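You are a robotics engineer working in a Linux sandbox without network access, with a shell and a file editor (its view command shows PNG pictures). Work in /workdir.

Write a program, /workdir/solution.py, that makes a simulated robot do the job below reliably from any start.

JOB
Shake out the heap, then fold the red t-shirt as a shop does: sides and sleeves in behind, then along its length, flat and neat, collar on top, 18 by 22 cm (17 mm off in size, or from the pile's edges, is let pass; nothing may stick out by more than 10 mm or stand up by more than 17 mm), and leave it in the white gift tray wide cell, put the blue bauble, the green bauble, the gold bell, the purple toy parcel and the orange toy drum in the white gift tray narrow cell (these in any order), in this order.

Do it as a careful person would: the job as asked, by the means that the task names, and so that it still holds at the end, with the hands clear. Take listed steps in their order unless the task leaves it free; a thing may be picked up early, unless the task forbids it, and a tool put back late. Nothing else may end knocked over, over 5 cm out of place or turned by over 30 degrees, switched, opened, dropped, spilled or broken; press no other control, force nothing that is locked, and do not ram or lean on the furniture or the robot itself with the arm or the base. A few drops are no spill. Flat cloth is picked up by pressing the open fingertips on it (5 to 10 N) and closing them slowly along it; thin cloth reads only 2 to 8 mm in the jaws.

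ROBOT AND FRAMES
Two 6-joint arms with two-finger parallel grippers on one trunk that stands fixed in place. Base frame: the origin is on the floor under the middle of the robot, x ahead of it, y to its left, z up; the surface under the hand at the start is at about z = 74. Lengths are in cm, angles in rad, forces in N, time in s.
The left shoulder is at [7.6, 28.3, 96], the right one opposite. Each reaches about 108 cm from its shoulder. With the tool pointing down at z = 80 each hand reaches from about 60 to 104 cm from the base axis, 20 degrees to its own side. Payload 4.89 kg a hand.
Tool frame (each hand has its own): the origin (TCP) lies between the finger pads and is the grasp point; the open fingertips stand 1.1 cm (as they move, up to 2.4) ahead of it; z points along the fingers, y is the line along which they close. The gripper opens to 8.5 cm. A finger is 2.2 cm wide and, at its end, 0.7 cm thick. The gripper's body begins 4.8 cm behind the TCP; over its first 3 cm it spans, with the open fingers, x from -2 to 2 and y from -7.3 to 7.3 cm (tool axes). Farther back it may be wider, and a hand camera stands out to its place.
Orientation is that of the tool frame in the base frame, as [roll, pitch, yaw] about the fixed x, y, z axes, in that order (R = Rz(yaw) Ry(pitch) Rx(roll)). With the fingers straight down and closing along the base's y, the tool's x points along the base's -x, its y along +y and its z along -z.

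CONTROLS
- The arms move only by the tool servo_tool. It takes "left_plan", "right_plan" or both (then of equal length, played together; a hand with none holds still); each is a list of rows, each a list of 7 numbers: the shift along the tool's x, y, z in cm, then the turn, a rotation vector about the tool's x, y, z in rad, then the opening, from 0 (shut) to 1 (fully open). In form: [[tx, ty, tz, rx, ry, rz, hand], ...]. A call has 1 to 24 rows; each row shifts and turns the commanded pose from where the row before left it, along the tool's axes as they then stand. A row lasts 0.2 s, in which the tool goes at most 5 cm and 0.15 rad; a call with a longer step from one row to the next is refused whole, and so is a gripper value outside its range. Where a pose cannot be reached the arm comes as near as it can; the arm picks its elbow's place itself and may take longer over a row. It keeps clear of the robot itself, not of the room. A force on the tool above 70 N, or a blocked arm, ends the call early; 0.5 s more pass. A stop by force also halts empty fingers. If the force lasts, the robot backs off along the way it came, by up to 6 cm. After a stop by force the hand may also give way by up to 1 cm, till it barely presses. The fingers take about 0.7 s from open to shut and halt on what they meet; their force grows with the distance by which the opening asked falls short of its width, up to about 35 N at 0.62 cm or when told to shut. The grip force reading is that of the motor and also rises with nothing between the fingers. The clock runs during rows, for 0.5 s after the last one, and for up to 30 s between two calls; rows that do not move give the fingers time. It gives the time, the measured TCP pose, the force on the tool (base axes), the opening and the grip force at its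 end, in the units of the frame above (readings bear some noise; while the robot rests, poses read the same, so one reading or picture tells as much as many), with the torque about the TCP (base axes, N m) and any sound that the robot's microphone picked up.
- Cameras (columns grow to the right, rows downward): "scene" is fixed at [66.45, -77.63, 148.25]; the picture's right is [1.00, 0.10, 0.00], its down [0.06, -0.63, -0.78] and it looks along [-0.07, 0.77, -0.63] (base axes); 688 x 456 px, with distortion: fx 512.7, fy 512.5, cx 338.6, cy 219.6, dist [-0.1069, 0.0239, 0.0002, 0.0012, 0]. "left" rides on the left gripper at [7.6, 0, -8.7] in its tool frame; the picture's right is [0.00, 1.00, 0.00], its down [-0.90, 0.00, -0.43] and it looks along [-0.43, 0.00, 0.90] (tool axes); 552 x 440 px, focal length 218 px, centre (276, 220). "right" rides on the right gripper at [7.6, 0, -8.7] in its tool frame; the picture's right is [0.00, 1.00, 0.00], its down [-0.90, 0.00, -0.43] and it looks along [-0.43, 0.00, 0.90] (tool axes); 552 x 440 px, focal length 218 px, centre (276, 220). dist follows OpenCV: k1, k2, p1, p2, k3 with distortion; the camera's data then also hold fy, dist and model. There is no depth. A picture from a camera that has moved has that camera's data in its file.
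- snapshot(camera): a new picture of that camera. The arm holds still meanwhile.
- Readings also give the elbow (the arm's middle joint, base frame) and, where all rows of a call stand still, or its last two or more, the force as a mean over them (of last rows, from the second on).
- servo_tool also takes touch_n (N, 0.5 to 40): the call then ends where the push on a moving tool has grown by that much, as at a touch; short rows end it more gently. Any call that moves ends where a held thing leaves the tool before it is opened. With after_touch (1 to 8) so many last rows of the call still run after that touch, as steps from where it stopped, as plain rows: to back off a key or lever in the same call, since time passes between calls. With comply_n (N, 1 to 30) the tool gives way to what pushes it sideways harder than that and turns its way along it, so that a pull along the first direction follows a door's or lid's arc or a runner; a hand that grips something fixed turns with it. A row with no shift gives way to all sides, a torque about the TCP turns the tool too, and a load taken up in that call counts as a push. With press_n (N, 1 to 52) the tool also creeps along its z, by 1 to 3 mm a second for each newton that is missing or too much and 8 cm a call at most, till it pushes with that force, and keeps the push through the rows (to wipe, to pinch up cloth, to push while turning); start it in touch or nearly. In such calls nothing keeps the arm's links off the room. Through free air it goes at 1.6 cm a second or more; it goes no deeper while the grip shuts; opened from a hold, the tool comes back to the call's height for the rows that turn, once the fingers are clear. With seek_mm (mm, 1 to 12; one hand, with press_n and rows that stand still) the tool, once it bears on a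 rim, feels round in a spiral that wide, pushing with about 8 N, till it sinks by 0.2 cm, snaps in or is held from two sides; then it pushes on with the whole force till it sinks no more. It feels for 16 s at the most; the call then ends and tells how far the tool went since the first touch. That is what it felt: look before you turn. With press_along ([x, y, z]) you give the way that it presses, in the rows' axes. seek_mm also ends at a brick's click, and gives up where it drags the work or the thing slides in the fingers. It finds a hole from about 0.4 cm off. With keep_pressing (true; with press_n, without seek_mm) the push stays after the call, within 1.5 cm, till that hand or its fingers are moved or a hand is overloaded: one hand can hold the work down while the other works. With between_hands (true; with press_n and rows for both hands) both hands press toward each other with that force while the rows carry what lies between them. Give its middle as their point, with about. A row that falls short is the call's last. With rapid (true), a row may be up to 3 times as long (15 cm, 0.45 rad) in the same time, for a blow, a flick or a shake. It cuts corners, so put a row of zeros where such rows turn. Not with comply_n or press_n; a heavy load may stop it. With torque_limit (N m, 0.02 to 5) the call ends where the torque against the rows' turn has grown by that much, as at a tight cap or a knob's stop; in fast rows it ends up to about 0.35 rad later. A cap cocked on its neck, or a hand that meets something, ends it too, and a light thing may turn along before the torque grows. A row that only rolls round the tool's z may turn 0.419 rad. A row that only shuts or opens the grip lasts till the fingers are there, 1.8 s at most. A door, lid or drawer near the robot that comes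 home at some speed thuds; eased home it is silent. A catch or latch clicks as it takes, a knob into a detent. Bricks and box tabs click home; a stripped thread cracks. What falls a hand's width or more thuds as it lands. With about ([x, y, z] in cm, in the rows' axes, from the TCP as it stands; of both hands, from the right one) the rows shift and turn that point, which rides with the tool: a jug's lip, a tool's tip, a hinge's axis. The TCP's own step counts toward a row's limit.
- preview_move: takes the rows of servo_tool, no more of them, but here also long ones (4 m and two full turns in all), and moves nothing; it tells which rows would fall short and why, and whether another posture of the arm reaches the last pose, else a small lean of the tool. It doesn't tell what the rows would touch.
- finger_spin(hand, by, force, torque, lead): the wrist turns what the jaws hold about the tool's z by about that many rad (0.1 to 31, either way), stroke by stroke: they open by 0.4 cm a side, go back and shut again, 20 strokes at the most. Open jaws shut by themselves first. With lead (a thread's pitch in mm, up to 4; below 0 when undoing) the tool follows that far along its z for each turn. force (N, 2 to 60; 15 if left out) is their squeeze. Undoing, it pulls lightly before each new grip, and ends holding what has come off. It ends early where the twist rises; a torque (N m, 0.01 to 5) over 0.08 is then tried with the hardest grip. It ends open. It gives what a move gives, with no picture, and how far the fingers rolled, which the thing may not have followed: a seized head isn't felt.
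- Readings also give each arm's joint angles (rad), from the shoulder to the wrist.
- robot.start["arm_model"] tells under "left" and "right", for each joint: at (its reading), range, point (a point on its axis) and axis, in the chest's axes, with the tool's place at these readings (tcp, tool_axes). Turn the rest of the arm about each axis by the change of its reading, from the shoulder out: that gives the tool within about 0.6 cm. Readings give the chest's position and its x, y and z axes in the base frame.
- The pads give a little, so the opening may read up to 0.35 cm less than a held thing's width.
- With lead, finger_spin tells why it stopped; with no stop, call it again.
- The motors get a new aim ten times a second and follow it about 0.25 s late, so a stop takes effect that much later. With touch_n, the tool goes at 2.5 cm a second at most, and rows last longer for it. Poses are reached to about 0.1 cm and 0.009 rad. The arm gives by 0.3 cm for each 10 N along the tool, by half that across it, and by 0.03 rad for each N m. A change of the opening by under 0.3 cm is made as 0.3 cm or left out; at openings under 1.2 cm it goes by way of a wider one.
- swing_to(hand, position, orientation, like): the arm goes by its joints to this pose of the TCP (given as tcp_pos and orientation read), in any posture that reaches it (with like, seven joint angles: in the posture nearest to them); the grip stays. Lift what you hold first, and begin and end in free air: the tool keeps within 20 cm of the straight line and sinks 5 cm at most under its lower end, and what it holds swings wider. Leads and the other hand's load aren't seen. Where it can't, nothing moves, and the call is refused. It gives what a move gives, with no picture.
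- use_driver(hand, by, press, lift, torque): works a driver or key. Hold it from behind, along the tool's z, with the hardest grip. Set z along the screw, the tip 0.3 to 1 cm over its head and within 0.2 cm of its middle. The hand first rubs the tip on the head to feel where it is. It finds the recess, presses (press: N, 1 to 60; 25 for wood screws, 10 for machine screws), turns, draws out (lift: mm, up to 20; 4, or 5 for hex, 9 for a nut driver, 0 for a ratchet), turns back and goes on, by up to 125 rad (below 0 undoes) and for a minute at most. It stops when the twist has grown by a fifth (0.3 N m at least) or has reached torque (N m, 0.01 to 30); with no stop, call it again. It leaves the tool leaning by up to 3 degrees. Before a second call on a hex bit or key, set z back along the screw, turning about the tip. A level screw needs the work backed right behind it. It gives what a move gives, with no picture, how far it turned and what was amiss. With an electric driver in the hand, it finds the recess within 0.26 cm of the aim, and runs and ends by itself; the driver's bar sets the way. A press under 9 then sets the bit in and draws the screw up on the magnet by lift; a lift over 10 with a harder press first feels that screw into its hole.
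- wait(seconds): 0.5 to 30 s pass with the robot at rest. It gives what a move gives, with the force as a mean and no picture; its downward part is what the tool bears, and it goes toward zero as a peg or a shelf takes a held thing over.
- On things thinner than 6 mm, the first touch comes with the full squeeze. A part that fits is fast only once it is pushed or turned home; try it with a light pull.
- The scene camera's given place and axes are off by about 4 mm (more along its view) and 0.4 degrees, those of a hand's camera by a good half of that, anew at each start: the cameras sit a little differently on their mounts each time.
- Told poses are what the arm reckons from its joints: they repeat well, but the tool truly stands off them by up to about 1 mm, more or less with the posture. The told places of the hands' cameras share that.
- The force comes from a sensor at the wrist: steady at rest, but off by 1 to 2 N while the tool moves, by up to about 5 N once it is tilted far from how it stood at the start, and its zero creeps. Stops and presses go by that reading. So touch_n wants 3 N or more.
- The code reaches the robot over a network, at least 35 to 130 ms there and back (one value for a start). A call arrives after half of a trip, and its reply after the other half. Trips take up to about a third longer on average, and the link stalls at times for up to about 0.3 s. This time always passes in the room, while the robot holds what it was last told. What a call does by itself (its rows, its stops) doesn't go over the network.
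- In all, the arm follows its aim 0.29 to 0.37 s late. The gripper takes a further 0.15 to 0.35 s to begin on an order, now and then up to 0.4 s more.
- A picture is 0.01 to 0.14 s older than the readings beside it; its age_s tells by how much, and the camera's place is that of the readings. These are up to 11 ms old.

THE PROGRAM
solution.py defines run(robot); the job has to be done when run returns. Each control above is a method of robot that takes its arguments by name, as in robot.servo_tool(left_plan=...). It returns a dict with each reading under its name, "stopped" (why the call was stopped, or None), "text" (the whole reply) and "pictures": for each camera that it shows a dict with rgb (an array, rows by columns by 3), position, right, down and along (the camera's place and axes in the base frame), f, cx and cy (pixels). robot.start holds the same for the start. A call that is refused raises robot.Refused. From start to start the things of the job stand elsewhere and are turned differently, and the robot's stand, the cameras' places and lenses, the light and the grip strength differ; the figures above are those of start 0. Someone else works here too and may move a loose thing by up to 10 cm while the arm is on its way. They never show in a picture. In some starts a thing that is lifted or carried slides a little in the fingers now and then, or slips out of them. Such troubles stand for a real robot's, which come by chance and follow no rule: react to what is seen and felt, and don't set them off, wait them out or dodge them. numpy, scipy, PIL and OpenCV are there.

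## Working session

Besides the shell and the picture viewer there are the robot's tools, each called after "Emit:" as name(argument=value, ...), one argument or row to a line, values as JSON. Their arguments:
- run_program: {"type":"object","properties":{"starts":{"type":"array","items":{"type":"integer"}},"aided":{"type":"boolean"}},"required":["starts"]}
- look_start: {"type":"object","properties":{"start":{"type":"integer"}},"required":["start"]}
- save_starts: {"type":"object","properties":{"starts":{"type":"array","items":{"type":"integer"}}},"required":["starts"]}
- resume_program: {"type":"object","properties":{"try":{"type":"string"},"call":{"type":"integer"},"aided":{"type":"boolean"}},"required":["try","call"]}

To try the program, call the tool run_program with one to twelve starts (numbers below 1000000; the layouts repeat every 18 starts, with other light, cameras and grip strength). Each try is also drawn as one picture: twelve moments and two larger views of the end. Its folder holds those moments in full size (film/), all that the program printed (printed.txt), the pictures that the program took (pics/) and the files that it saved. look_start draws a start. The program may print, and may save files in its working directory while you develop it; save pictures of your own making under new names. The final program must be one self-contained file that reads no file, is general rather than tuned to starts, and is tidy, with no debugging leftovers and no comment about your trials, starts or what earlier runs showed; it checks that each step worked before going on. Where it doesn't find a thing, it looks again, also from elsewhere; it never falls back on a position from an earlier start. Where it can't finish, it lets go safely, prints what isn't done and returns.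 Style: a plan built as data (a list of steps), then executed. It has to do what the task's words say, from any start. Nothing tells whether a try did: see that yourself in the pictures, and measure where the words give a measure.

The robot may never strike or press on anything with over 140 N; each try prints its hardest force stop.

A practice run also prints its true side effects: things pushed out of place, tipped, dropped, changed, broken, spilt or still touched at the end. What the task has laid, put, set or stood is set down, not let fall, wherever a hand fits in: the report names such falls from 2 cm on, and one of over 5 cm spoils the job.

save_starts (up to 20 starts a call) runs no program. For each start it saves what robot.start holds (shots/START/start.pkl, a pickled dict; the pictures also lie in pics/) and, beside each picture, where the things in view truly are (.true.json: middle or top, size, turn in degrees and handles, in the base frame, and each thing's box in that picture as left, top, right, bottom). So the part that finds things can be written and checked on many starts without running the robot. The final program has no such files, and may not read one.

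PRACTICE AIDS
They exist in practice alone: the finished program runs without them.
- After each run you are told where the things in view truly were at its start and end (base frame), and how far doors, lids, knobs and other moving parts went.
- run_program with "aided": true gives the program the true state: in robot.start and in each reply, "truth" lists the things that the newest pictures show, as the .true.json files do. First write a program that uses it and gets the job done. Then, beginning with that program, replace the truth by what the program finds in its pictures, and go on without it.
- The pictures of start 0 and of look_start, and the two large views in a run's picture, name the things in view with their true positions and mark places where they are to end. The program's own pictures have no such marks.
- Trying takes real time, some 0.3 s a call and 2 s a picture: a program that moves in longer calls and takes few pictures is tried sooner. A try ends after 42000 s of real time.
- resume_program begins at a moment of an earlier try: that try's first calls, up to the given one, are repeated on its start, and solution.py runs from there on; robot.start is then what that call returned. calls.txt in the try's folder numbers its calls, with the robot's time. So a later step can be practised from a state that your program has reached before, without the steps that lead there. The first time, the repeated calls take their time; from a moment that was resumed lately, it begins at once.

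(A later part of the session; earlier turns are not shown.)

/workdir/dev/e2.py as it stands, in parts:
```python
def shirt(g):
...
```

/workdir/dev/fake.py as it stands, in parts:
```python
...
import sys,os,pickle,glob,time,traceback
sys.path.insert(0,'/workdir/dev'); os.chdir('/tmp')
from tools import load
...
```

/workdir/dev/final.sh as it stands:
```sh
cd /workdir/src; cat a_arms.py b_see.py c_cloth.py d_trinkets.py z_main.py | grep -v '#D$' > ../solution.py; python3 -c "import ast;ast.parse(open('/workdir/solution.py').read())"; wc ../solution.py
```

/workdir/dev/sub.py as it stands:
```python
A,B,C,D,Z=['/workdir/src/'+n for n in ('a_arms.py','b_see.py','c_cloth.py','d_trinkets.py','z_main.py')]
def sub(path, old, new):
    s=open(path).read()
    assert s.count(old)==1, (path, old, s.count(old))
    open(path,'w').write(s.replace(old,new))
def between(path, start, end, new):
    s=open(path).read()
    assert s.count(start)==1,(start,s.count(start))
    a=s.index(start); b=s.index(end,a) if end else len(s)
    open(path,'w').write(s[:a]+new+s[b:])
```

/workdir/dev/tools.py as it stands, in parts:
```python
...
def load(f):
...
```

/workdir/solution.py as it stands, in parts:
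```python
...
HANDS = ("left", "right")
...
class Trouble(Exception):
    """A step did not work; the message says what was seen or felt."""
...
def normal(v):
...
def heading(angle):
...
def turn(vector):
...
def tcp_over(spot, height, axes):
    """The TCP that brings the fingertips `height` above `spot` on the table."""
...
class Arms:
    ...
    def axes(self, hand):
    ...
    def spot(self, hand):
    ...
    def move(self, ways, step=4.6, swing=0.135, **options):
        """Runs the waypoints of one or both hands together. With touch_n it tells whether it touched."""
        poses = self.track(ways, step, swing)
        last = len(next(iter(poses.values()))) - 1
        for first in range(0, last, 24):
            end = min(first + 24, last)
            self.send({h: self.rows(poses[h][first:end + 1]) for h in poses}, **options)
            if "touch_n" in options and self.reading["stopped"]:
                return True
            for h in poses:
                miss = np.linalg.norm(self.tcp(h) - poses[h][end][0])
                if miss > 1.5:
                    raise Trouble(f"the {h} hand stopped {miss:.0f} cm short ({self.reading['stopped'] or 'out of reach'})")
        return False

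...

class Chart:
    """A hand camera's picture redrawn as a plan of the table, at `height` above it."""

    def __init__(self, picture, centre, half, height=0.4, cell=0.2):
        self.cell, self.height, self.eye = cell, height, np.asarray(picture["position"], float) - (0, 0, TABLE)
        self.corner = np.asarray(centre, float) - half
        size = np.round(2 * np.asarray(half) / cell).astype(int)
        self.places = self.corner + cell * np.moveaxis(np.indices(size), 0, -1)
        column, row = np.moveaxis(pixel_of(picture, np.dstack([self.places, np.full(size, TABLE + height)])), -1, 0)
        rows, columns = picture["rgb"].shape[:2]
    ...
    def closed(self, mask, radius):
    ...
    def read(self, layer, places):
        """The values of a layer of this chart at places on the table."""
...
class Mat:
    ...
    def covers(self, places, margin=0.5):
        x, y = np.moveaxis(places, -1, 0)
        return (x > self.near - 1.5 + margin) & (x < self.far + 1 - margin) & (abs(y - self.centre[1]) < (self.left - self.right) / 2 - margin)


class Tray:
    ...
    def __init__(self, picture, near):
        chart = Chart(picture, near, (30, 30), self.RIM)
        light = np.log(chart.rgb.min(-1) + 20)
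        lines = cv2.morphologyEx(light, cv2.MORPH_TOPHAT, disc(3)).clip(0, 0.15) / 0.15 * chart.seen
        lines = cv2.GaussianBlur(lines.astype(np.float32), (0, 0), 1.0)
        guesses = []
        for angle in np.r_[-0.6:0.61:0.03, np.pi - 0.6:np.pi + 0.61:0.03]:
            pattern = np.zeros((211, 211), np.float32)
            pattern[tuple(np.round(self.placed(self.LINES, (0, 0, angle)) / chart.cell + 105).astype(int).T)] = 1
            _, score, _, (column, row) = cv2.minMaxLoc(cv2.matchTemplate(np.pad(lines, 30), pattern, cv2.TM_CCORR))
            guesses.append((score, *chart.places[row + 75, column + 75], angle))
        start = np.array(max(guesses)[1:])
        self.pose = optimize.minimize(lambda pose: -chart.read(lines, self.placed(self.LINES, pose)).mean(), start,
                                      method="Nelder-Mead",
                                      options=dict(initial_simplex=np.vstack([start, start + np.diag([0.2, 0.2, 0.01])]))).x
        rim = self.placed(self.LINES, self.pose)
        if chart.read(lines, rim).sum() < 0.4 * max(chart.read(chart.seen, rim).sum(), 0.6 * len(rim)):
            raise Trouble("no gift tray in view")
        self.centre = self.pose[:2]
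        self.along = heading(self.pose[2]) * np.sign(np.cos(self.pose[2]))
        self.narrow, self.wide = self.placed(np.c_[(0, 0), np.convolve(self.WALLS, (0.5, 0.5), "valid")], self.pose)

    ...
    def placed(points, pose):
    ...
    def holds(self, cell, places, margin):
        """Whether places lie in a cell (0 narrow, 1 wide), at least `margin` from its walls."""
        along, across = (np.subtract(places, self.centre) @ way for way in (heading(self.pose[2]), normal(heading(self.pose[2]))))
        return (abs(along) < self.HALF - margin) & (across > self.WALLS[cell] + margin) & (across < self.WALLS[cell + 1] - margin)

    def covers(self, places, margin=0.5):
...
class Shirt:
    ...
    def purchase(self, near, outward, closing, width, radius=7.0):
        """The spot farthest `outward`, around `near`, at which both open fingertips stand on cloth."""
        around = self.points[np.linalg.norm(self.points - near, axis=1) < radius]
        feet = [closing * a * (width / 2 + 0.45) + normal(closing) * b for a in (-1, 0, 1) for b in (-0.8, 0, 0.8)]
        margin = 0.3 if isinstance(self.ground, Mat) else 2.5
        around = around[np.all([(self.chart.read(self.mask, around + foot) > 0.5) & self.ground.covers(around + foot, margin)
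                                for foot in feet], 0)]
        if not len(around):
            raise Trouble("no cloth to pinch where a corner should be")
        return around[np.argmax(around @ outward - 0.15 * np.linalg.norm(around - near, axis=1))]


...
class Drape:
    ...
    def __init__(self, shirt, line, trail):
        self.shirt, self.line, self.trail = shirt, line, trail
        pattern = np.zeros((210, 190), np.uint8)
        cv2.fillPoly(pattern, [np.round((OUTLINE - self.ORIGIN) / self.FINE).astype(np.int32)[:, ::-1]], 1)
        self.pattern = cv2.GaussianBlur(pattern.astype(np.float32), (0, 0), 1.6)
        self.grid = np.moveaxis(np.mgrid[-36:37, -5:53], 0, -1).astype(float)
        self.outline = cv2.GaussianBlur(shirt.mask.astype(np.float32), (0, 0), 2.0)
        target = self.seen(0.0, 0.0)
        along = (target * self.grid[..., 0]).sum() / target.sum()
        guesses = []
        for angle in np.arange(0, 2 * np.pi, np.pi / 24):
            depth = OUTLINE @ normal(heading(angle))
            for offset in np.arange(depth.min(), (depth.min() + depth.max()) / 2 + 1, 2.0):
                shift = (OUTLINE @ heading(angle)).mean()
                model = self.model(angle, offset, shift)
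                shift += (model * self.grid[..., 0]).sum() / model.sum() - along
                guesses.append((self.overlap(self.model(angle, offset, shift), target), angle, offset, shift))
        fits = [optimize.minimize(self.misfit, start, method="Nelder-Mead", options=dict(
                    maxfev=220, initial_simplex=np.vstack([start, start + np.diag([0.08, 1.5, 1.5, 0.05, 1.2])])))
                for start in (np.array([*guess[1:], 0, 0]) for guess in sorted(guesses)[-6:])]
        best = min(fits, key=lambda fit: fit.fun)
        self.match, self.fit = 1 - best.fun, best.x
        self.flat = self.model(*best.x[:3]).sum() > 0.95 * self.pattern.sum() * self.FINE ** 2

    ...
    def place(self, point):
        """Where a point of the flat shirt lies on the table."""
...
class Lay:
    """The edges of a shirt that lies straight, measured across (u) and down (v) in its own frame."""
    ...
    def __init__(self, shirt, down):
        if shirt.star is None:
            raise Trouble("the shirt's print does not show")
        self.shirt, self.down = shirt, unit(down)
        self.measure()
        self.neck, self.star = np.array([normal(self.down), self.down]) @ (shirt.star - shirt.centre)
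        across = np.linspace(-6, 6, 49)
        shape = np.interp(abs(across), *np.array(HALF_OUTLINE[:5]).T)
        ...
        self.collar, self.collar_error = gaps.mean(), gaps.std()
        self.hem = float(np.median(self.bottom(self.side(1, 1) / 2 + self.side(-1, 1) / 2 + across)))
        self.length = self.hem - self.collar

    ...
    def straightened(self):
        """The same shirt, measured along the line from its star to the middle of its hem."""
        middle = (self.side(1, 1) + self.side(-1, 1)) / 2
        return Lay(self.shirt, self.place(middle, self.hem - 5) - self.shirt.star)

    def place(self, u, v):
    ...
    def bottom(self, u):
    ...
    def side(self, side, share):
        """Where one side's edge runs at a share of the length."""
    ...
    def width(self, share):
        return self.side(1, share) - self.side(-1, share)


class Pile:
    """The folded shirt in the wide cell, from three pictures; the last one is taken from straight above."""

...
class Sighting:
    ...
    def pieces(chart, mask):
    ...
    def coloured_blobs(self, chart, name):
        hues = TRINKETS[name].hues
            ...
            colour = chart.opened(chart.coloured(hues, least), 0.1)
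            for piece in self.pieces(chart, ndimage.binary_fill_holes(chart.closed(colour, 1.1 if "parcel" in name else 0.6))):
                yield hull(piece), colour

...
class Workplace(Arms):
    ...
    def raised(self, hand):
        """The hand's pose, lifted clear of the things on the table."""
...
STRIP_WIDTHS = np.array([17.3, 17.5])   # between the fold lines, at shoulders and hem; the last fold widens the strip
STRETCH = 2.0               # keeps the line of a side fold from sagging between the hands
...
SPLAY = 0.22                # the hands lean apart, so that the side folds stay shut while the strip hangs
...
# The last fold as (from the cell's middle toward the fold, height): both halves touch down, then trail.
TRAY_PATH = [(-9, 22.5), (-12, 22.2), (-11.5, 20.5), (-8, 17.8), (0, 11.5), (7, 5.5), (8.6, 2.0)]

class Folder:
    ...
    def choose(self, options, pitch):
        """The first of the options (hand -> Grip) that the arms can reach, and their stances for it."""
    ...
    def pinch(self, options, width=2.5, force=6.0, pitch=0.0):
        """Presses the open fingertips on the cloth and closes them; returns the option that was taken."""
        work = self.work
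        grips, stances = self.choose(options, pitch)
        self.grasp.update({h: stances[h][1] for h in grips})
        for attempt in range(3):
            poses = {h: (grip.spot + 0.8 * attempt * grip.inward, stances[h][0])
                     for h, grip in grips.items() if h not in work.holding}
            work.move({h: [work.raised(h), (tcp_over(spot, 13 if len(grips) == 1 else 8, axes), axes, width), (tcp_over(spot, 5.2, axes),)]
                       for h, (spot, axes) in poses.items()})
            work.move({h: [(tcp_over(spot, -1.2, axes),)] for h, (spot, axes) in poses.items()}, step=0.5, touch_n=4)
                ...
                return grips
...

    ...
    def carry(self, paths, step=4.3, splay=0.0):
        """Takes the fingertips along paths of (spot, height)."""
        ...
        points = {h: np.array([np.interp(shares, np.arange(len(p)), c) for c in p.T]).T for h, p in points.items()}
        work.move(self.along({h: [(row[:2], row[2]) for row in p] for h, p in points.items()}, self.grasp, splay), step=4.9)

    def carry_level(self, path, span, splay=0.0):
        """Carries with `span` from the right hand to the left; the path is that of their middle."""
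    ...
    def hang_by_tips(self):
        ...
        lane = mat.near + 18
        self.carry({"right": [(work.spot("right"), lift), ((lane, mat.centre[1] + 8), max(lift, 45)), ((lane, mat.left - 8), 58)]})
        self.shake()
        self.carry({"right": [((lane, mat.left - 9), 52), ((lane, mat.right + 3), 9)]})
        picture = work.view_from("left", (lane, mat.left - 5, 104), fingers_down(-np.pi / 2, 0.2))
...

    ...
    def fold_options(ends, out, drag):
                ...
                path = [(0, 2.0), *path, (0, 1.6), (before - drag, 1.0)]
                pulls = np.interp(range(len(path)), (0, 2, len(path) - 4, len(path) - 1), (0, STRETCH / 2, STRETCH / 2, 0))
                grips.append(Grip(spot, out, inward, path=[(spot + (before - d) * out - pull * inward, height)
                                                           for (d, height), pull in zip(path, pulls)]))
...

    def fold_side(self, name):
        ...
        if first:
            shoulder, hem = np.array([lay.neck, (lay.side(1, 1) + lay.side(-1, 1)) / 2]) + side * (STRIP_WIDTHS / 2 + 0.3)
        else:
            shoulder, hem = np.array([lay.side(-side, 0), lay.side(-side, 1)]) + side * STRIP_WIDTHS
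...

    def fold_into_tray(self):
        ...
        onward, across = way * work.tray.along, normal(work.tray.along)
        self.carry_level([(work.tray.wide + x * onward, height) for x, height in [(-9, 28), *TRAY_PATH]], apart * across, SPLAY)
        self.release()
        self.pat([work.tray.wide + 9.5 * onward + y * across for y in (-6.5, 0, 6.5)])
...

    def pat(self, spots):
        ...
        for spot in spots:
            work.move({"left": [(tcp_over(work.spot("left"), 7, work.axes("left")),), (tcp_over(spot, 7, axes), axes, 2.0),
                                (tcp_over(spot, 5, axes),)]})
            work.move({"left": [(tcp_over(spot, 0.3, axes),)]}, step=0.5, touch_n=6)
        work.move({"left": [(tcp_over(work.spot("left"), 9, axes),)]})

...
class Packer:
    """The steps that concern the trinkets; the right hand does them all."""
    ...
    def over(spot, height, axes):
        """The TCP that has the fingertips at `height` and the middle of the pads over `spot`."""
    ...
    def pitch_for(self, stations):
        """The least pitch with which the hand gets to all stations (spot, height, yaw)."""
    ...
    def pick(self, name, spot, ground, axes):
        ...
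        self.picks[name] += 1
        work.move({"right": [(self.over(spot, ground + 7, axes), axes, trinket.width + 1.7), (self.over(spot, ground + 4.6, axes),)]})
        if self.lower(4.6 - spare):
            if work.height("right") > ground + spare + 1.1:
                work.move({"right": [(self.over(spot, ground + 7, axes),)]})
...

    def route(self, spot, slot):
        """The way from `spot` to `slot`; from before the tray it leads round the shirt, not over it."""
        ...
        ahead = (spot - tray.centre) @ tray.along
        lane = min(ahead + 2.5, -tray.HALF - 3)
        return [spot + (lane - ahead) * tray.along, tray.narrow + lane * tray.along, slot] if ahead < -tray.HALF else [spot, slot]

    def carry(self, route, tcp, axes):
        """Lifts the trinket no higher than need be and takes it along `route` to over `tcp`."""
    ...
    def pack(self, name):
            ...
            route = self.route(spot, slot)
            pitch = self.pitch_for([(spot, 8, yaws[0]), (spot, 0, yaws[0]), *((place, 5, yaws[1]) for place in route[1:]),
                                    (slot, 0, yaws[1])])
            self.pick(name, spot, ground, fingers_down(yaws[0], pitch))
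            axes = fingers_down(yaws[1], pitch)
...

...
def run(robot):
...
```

```bash
cd /workdir && cat > /tmp/e.py <<'EOF'
import sys; sys.path.insert(0,'/workdir/dev')
from sub import *
sub(A,'''                    raise Trouble(f"the {h} hand stopped {miss:.0f} cm short ({self.reading['stopped'] or 'out of reach'})")
''','''                    reason = self.reading["stopped"] or "out of reach"
                    raise Trouble(f"the {h} hand stopped {miss:.0f} cm short ({reason})")
''')
sub(B,'''        return (x > self.near - 1.5 + margin) & (x < self.far + 1 - margin) & (abs(y - self.centre[1]) < (self.left - self.right) / 2 - margin)
''','''        return np.min([x - self.near + 1.5, self.far + 1 - x, y - self.right, self.left - y], 0) > margin
''')
sub(B,'''        start = np.array(max(guesses)[1:])
        self.pose = optimize.minimize(lambda pose: -chart.read(lines, self.placed(self.LINES, pose)).mean(), start,
                                      method="Nelder-Mead",
                                      options=dict(initial_simplex=np.vstack([start, start + np.diag([0.2, 0.2, 0.01])]))).x
''','''        self.pose = refined(lambda pose: -chart.read(lines, self.placed(self.LINES, pose)).mean(),
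                            max(guesses)[1:], (0.2, 0.2, 0.01), 600).x
''')
sub(B,'''        fits = [optimize.minimize(self.misfit, start, method="Nelder-Mead", options=dict(
                    maxfev=220, initial_simplex=np.vstack([start, start + np.diag([0.08, 1.5, 1.5, 0.05, 1.2])])))
                for start in (np.array([*guess[1:], 0, 0]) for guess in sorted(guesses)[-6:])]
''','''        fits = [refined(self.misfit, (*guess[1:], 0, 0), (0.08, 1.5, 1.5, 0.05, 1.2), 220)
                for guess in sorted(guesses)[-6:]]
''')
sub(B,'''class Chart:
''','''def refined(misfit, guess, steps, effort):
    """The best fit near a guess, found by a search that begins with these steps."""
    simplex = np.vstack([guess, guess + np.diag(steps)])
    return optimize.minimize(misfit, guess, method="Nelder-Mead", options=dict(initial_simplex=simplex, maxfev=effort))


class Chart:
''')
sub(B,'''        along, across = (np.subtract(places, self.centre) @ way for way in (heading(self.pose[2]), normal(heading(self.pose[2]))))
        return (abs(along) < self.HALF - margin) & (across > self.WALLS[cell] + margin) & (across < self.WALLS[cell + 1] - margin)
''','''        away, axis = np.subtract(places, self.centre), heading(self.pose[2])
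        along, across = away @ axis, away @ normal(axis)
        return np.min([self.HALF - abs(along), across - self.WALLS[cell], self.WALLS[cell + 1] - across], 0) > margin
''')
sub(B,'''        around = around[np.all([(self.chart.read(self.mask, around + foot) > 0.5) & self.ground.covers(around + foot, margin)
                                for foot in feet], 0)]
''','''        firm = [(self.chart.read(self.mask, around + foot) > 0.5) & self.ground.covers(around + foot, margin)
                for foot in feet]
        around = around[np.all(firm, 0)]
''')
sub(B,'''            for piece in self.pieces(chart, ndimage.binary_fill_holes(chart.closed(colour, 1.1 if "parcel" in name else 0.6))):
''','''            whole = ndimage.binary_fill_holes(chart.closed(colour, 1.1 if "parcel" in name else 0.6))
            for piece in self.pieces(chart, whole):
''')
sub(C,'''            work.move({h: [work.raised(h), (tcp_over(spot, 13 if len(grips) == 1 else 8, axes), axes, width), (tcp_over(spot, 5.2, axes),)]
''','''            work.move({h: [work.raised(h), (tcp_over(spot, hover, axes), axes, width), (tcp_over(spot, 5.2, axes),)]
''')
sub(C,'''        work = self.work
        grips, stances = self.choose(options, pitch)
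''','''        grips, stances = self.choose(options, pitch)
        work, hover = self.work, 13 if len(grips) == 1 else 8
''')
sub(C,'''        work.move(self.along({h: [(row[:2], row[2]) for row in p] for h, p in points.items()}, self.grasp, splay), step=4.9)
''','''        paths = {h: [(row[:2], row[2]) for row in p] for h, p in points.items()}
        work.move(self.along(paths, self.grasp, splay), step=4.9)
''')
sub(C,'''        self.carry({"right": [(work.spot("right"), lift), ((lane, mat.centre[1] + 8), max(lift, 45)), ((lane, mat.left - 8), 58)]})
''','''        self.carry({"right": [(work.spot("right"), lift), ((lane, mat.centre[1] + 8), max(lift, 45)),
                              ((lane, mat.left - 8), 58)]})
''')
sub(C,'''                pulls = np.interp(range(len(path)), (0, 2, len(path) - 4, len(path) - 1), (0, STRETCH / 2, STRETCH / 2, 0))
''','''                pulls = STRETCH / 2 * np.interp(range(len(path)), (0, 2, len(path) - 4, len(path) - 1), (0, 1, 1, 0))
''')
sub(C,'''            shoulder, hem = np.array([lay.neck, (lay.side(1, 1) + lay.side(-1, 1)) / 2]) + side * (STRIP_WIDTHS / 2 + 0.3)
''','''            shoulder, hem = np.array([lay.neck, lay.hem_middle()]) + side * (STRIP_WIDTHS / 2 + 0.3)
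''')
sub(B,'''        self.hem = float(np.median(self.bottom(self.side(1, 1) / 2 + self.side(-1, 1) / 2 + across)))
''','''        self.hem = float(np.median(self.bottom(self.hem_middle() + across)))
''')
sub(B,'''        middle = (self.side(1, 1) + self.side(-1, 1)) / 2
        return Lay(self.shirt, self.place(middle, self.hem - 5) - self.shirt.star)
''','''        return Lay(self.shirt, self.place(self.hem_middle(), self.hem - 5) - self.shirt.star)
''')
sub(B,'''        return self.side(1, share) - self.side(-1, share)
''','''        return self.side(1, share) - self.side(-1, share)

    def hem_middle(self):
        return (self.side(1, 1) + self.side(-1, 1)) / 2
''')
sub(C,'''        self.carry_level([(work.tray.wide + x * onward, height) for x, height in [(-9, 28), *TRAY_PATH]], apart * across, SPLAY)
''','''        self.carry_level([(work.tray.wide + x * onward, height) for x, height in TRAY_PATH], apart * across, SPLAY)
''')
sub(C,'TRAY_PATH = [(-9, 22.5)','TRAY_PATH = [(-9, 28), (-9, 22.5)')
sub(C,'''            work.move({"left": [(tcp_over(work.spot("left"), 7, work.axes("left")),), (tcp_over(spot, 7, axes), axes, 2.0),
                                (tcp_over(spot, 5, axes),)]})
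''','''            work.move({"left": [(tcp_over(work.spot("left"), 7, work.axes("left")),),
                                (tcp_over(spot, 7, axes), axes, 2.0), (tcp_over(spot, 5, axes),)]})
''')
sub(D,'''        work.move({"right": [(self.over(spot, ground + 7, axes), axes, trinket.width + 1.7), (self.over(spot, ground + 4.6, axes),)]})
''','''        work.move({"right": [(self.over(spot, ground + 7, axes), axes, trinket.width + 1.7),
                             (self.over(spot, ground + 4.6, axes),)]})
''')
sub(D,'''        lane = min(ahead + 2.5, -tray.HALF - 3)
        return [spot + (lane - ahead) * tray.along, tray.narrow + lane * tray.along, slot] if ahead < -tray.HALF else [spot, slot]
''','''        if ahead >= -tray.HALF:
            return [spot, slot]
        lane = min(ahead + 2.5, -tray.HALF - 3)
        return [spot + (lane - ahead) * tray.along, tray.narrow + lane * tray.along, slot]
''')
sub(D,'''            pitch = self.pitch_for([(spot, 8, yaws[0]), (spot, 0, yaws[0]), *((place, 5, yaws[1]) for place in route[1:]),
                                    (slot, 0, yaws[1])])
''','''            pitch = self.pitch_for([(spot, 8, yaws[0]), (spot, 0, yaws[0]),
                                    *((place, 5, yaws[1]) for place in route[1:]), (slot, 0, yaws[1])])
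''')
EOF
python3 /tmp/e.py; bash dev/final.sh; awk 'length>120 {print NR": "length": "$0}' solution.py; cat dev/fake.py | head -60; python3 dev/lint.py | grep -v "unused local"; ls runs/041_start0 runs/043_start0 | head -40; ls runs/043_start0/pics | head
```

```text
 1307  8122 68338 ../solution.py
"""dry run: ideal servo, pictures replayed from files; catches plain coding slips"""
import sys,os,pickle,glob,time,traceback
sys.path.insert(0,'/workdir/dev'); os.chdir('/tmp')
from tools import load
exec(open('/workdir/solution.py').read())
R='/workdir/runs/018_start12/pics/'
class Fake:
    class Refused(Exception): pass
    def __init__(s):
        s.start=pickle.load(open('/workdir/shots/12/start.pkl','rb')); s.r=dict(s.start); s.n=0; s.thick=0.3
        s.q={'right':[R+f'{n:03d}_right.png' for n in (3,6,8,36,52,67,81,91,101)],
             'left':[R+'021_left.png',R+'002_left.png',sorted(glob.glob('/workdir/runs/022_start12/pics/*left.png'))[-7],sorted(glob.glob('/workdir/runs/022_start12/pics/*left.png'))[-1]]}
    def snapshot(s,camera):
        if camera=='scene': return {}
        q=s.q[camera]; return {'pictures':{camera:load(q.pop(0) if q else R+'002_left.png')}}
    def preview_move(s,**k):
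        assert all(len(v)<=24 for v in k.values()) and len({len(v) for v in k.values()})==1
        return {'text':'fine'}
    def servo_tool(s,**k):
        r=s.r=dict(s.r); r['stopped']=None; s.n+=1
        assert len({len(v) for n,v in k.items() if 'plan' in n})==1
        for h in HANDS:
            rows=k.get(h+'_plan')
            if not rows: continue
            assert len(rows)<=24
            if 'touch_n' in k: rows=rows[:-2]; r['stopped']='as much as was asked'
            p=np.array(r[h+'_tcp_pos'],float); R=Rotation.from_euler('xyz',r[h+'_orientation']).as_matrix()
            for w in rows:
                m=3 if k.get('rapid') else 1
                assert np.linalg.norm(w[:3])<=5*m and np.linalg.norm(w[3:6])<=.15*m,w
                p=p+R@w[:3]; R=R@turn(w[3:6])
            r[h+'_tcp_pos']=p.tolist(); r[h+'_orientation']=Rotation.from_matrix(R).as_euler('xyz').tolist(); r[h+'_opening']=max(s.thick,rows[-1][6]*8.5)
        r['clock']+=0.2*max(len(v) for n,v in k.items() if 'plan' in n)+0.6
        return r
open('log.txt','w')
f=Fake()
_pick=Packer.pick
def pick(self,name,*a):
    f.thick=3.0; return _pick(self,name,*a)
Packer.gripping=lambda s:True
Packer.pick=pick
Sighting.crossed=lambda a,b:(a.spot,0.4)
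_p=Packer.packed; seen=Counter()
def packed(self,name):
    _p(self,name); seen[name]+=1; return seen[name]>1
Packer.packed=packed
_S=Sighting.__init__
def S(self,picture,name,near,half):
    _S(self,load(R+'113_left.png' if 'green' not in name else R+'002_left.png'),name,(50,18),(20,20))
Sighting.__init__=S
STRIP_WIDTH=16.7
_D=Drape.__init__; TR=[-1,1,-1,1]
def D(self,shirt,line,trail):
    t=TR.pop(0); _D(self,shirt,np.array([75.4 if t<0 else 42.5,line[1]]),t*AHEAD)
Drape.__init__=D
t=time.time(); run(f); print('calls',f.n,'cpu',time.time()-t)
print(''.join(l[:210]+'\n' for l in open('log.txt').read().split('\n') if not l.startswith('   ')))
UNDEFINED self in top
UNDEFINED u in top
unused globals []
unused attrs []
unknown attrs []
long lines 0
runs/041_start0:
calls.txt
dbg_01.png
dbg_02.png
dbg_03.png
dbg_04.png
dbg_05.png
film.png
log.txt
printed.txt
rel_pile_03.png
rel_strip_02.png
solution.py

runs/043_start0:
calls.txt
dbg_01.png
dbg_02.png
dbg_03.png
dbg_04.png
dbg_06.png
dbg_07.png
dbg_08.png
dbg_09.png
dbg_10.png
dbg_11.png
film
film.png
log.txt
pics
pile_05.png
pile_12.png
printed.txt
solution.py
000_left.json
000_left.png
000_right.json
000_right.png
000_scene.json
000_scene.png
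002_right.json
002_right.png
004_right.json
004_right.png
```

```bash
cd /workdir && head -30 runs/043_start0/calls.txt | cut -c1-250; ls runs/043_start0/pics | wc -l; ls runs/043_start0/pics | grep png | head -40 | tr '\n' ' '; cat dev/tools.py | head -30; df -h /workdir | tail -1; du -sh runs
```

```text
1 2.1 s servo_tool
2 2.2 s snapshot
3 3.7 s servo_tool
4 3.7 s snapshot
5 3.8 s snapshot
6 3.9 s preview_move
7 8.2 s servo_tool
8 11.3 s servo_tool
9 14.2 s servo_tool
10 18.4 s servo_tool
11 20.5 s servo_tool
12 20.5 s snapshot
13 24.9 s servo_tool
14 28.4 s servo_tool
15 28.4 s snapshot
16 28.6 s preview_move
17 31.1 s servo_tool
18 34.0 s servo_tool
19 36.9 s servo_tool
20 39.9 s servo_tool
21 42.0 s servo_tool
22 43.0 s servo_tool
23 43.9 s servo_tool
24 44.8 s servo_tool
25 45.7 s servo_tool
26 49.7 s servo_tool
27 51.2 s servo_tool
28 55.3 s servo_tool
29 55.3 s snapshot
30 55.4 s snapshot
108
000_left.png 000_right.png 000_scene.png 002_right.png 004_right.png 005_scene.png 014_scene.png 018_left.png 036_right.png 037_scene.png 055_right.png 056_scene.png 068_right.png 069_scene.png 080_right.png 081_scene.png 083_left.png 091_scene.png 092_left.png 107_left.png 110_left.png 112_left.png 114_left.png 115_scene.png 117_right.png 118_scene.png 120_right.png 121_scene.png 123_right.png 124_scene.png 126_left.png 127_scene.png 137_scene.png 140_left.png 156_right.png 157_scene.png 170_right.png 171_scene.png 185_right.png 186_scene.png import json,cv2,numpy as np,glob,sys
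from mont import mont
def load(f):
    c=json.load(open(f.replace('.png','.json')))
    c={k:(np.array(v) if isinstance(v,list) else v) for k,v in c.items()}
    c['rgb']=cv2.imread(f)[:,:,::-1].copy()
    return c
def project(c,P):
    d=np.asarray(P,float)-c['position']
    z=d@c['along']; x=d@c['right']/z; y=d@c['down']/z
    if 'dist' in c:
        k1,k2,p1,p2,k3=c['dist']; r=x*x+y*y; f=1+k1*r+k2*r*r+k3*r**3
        x,y=x*f+2*p1*x*y+p2*(r+2*x*x), y*f+p1*(r+2*y*y)+2*p2*x*y
    return np.stack([c['cx']+c['f']*x,c['cy']+c.get('fy',c['f'])*y],-1)
def ortho(c,x0,x1,y0,y1,s=10,z=74.3,grid=True):
    X,Y=np.meshgrid(x0+np.arange(int((x1-x0)*s))/s,y0+np.arange(int((y1-y0)*s))/s,indexing='ij')
    uv=project(c,np.stack([X,Y,X*0+z],-1)).astype(np.float32)-0.5
    im=cv2.remap(c['rgb'][:,:,::-1].copy(),uv[...,0],uv[...,1],cv2.INTER_CUBIC)
    if grid:
        for x in range(int(np.ceil(x0/5))*5,int(x1),5):
            cv2.line(im,(0,int((x-x0)*s)),(8,int((x-x0)*s)),(0,255,255)); cv2.putText(im,str(x),(10,int((x-x0)*s)+4),0,0.35,(0,255,255))
            for y in range(int(np.ceil(y0/5))*5,int(y1),5): cv2.circle(im,(int((y-y0)*s),int((x-x0)*s)),1,(0,255,255),-1)
        for y in range(int(np.ceil(y0/5))*5,int(y1),5): cv2.putText(im,str(y),(int((y-y0)*s)-10,10),0,0.35,(0,255,255))
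    return im
/dev/vda        252G  2.2G   79G   3% /
645M	runs
```

```bash
cd /workdir && cat > dev/replay.py <<'EOF'
"""dry run: ideal servo, hand pictures of a run replayed in order"""
import sys,os,pickle,glob,time,traceback
sys.path.insert(0,'/workdir/dev'); os.makedirs('/tmp/replay',exist_ok=True); os.chdir('/tmp/replay')
from tools import load
exec(open('/workdir/solution.py').read())
R='/workdir/runs/%s/pics/'%sys.argv[1]
class Fake:
    class Refused(Exception): pass
    def __init__(s):
        s.start=pickle.load(open('/workdir/shots/12/start.pkl','rb')); s.r=dict(s.start); s.n=0; s.thick=0.3
        s.q={h:[f for f in sorted(glob.glob(R+'*%s.png'%h)) if '/000_' not in f] for h in HANDS}
    def snapshot(s,camera):
        if camera=='scene': return {}
        if not s.q[camera]: raise SystemExit('out of pictures')
        return {'pictures':{camera:load(s.q[camera].pop(0))}}
    def preview_move(s,**k):
        assert all(len(v)<=24 for v in k.values()) and len({len(v) for v in k.values()})==1
        return {'text':'fine'}
    def servo_tool(s,**k):
        r=s.r=dict(s.r); r['stopped']=None; s.n+=1
        assert len({len(v) for n,v in k.items() if 'plan' in n})==1
        for h in HANDS:
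            rows=k.get(h+'_plan')
            if not rows: continue
            assert len(rows)<=24
            if 'touch_n' in k: rows=rows[:-2]; r['stopped']='as much as was asked'
            p=np.array(r[h+'_tcp_pos'],float); R=Rotation.from_euler('xyz',r[h+'_orientation']).as_matrix()
            for w in rows:
                m=3 if k.get('rapid') else 1
                assert np.linalg.norm(w[:3])<=5*m and np.linalg.norm(w[3:6])<=.15*m,w
                p=p+R@w[:3]; R=R@turn(w[3:6])
            r[h+'_tcp_pos']=p.tolist(); r[h+'_orientation']=Rotation.from_matrix(R).as_euler('xyz').tolist(); r[h+'_opening']=max(s.thick,rows[-1][6]*8.5)
        r['clock']+=0.2*max(len(v) for n,v in k.items() if 'plan' in n)+0.6
        return r
open('log.txt','w')
f=Fake()
Packer.gripping=lambda s:True
run(f)
EOF
timeout 500 python3 dev/replay.py 043_start0 2>&1 | head -30; ls -d runs/*/pics
```

```text
   2 s  Done: find the mat.
  49 s  Done: shake out the heap.
  75 s  Done: spread the shirt.
  92 s  Done: fold the left side in.
 111 s  Done: fold the right side in.
The pile is 18.3 to 19.5 cm wide, 22.5 cm long and 4.0 cm high; its edges stick out by 0.9 cm, the hem by 0.8 cm, and it stands up by 1.1 cm.
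 154 s  Done: fold it into the wide cell.
 161 s  Done: find the trinkets.
 163 s  Could not pack the purple toy parcel: no purple toy parcel in view.
 190 s  Could not pack the purple toy parcel: it does not lie in the narrow cell.
out of pictures
runs/043_start0/pics
runs/043_start1/pics
runs/043_start11/pics
runs/043_start13/pics
runs/043_start14/pics
runs/043_start15/pics
runs/043_start17/pics
runs/043_start2/pics
runs/043_start4/pics
runs/043_start5/pics
runs/043_start8/pics
runs/043_start9/pics
runs/044_start1/pics
runs/045_start0/pics
```

```bash
cd /workdir && cp -r src dev/src_046 && bash dev/final.sh && grep -n "DEV\|DEBUG\|log(\|truth\|#D" solution.py | grep -v "np.log"; tail -48 solution.py
```

```text
 1307  8122 68338 ../solution.py
Step = namedtuple("Step", "name action arguments back_to retries vital", defaults=(True,))
PATIENCE = 1300.0           # after so many seconds an untidy result is kept rather than undone,
TIME_LIMIT = 2000.0         # and after so many nothing is tried again


def make_plan(work, folder, packer):
    shake_out, look_round = "shake out the heap", "find the trinkets"
    return [
        Step("find the mat", work.find_mat, (), "find the mat", 1),
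        Step(shake_out, folder.shake_out, (), shake_out, 12),
        Step("spread the shirt", folder.spread, (), shake_out, 12),
        Step("fold the left side in", folder.fold_side, ("left",), shake_out, 12),
        Step("fold the right side in", folder.fold_side, ("right",), shake_out, 12),
        Step("fold it into the wide cell", folder.fold_into_tray, (), shake_out, 12),
        Step(look_round, packer.look_round, (TRINKETS,), look_round, 1, vital=False),
        *(Step("pack the " + name, packer.pack, (name,), "pack the " + name, 5, vital=False) for name in TRINKETS),
        Step("see all five in the narrow cell", packer.check_all, (), look_round, 4),
    ]


def run(robot):
    work = Workplace(robot)
    folder, packer = Folder(work), Packer(work)
    plan = make_plan(work, folder, packer)
    names, done, retried, index = [step.name for step in plan], set(), Counter(), 0
    while index < len(plan):
        step, index = plan[index], index + 1
        try:
            step.action(*step.arguments)
            done.add(step.name)
            print(f"{work.reading['clock']:4.0f} s  Done: {step.name}.")
        except (Trouble, robot.Refused, ValueError, IndexError, cv2.error) as trouble:
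            print(f"{work.reading['clock']:4.0f} s  Could not {step.name}: {trouble}.")
            done.discard(step.name)
            for worker in (packer, folder):
                with suppress(Trouble):
                    worker.let_go()
            untidy = isinstance(trouble, Untidy)
            if retried[step.back_to] < step.retries and work.reading["clock"] < (PATIENCE if untidy else TIME_LIMIT):
                retried[step.back_to] += 1
                index = names.index(step.back_to)
                done -= set(names[index:])
            elif step.vital and not untidy:
                break
    with suppress(Trouble):
        work.move({h: [work.raised(h), within_reach(h, work.spot(h), 25, work.axes(h))] for h in HANDS})
    undone = [name for name in names if name not in done]
    print(f"Not done: {', '.join(undone)}." if undone else "All steps are done.")
```

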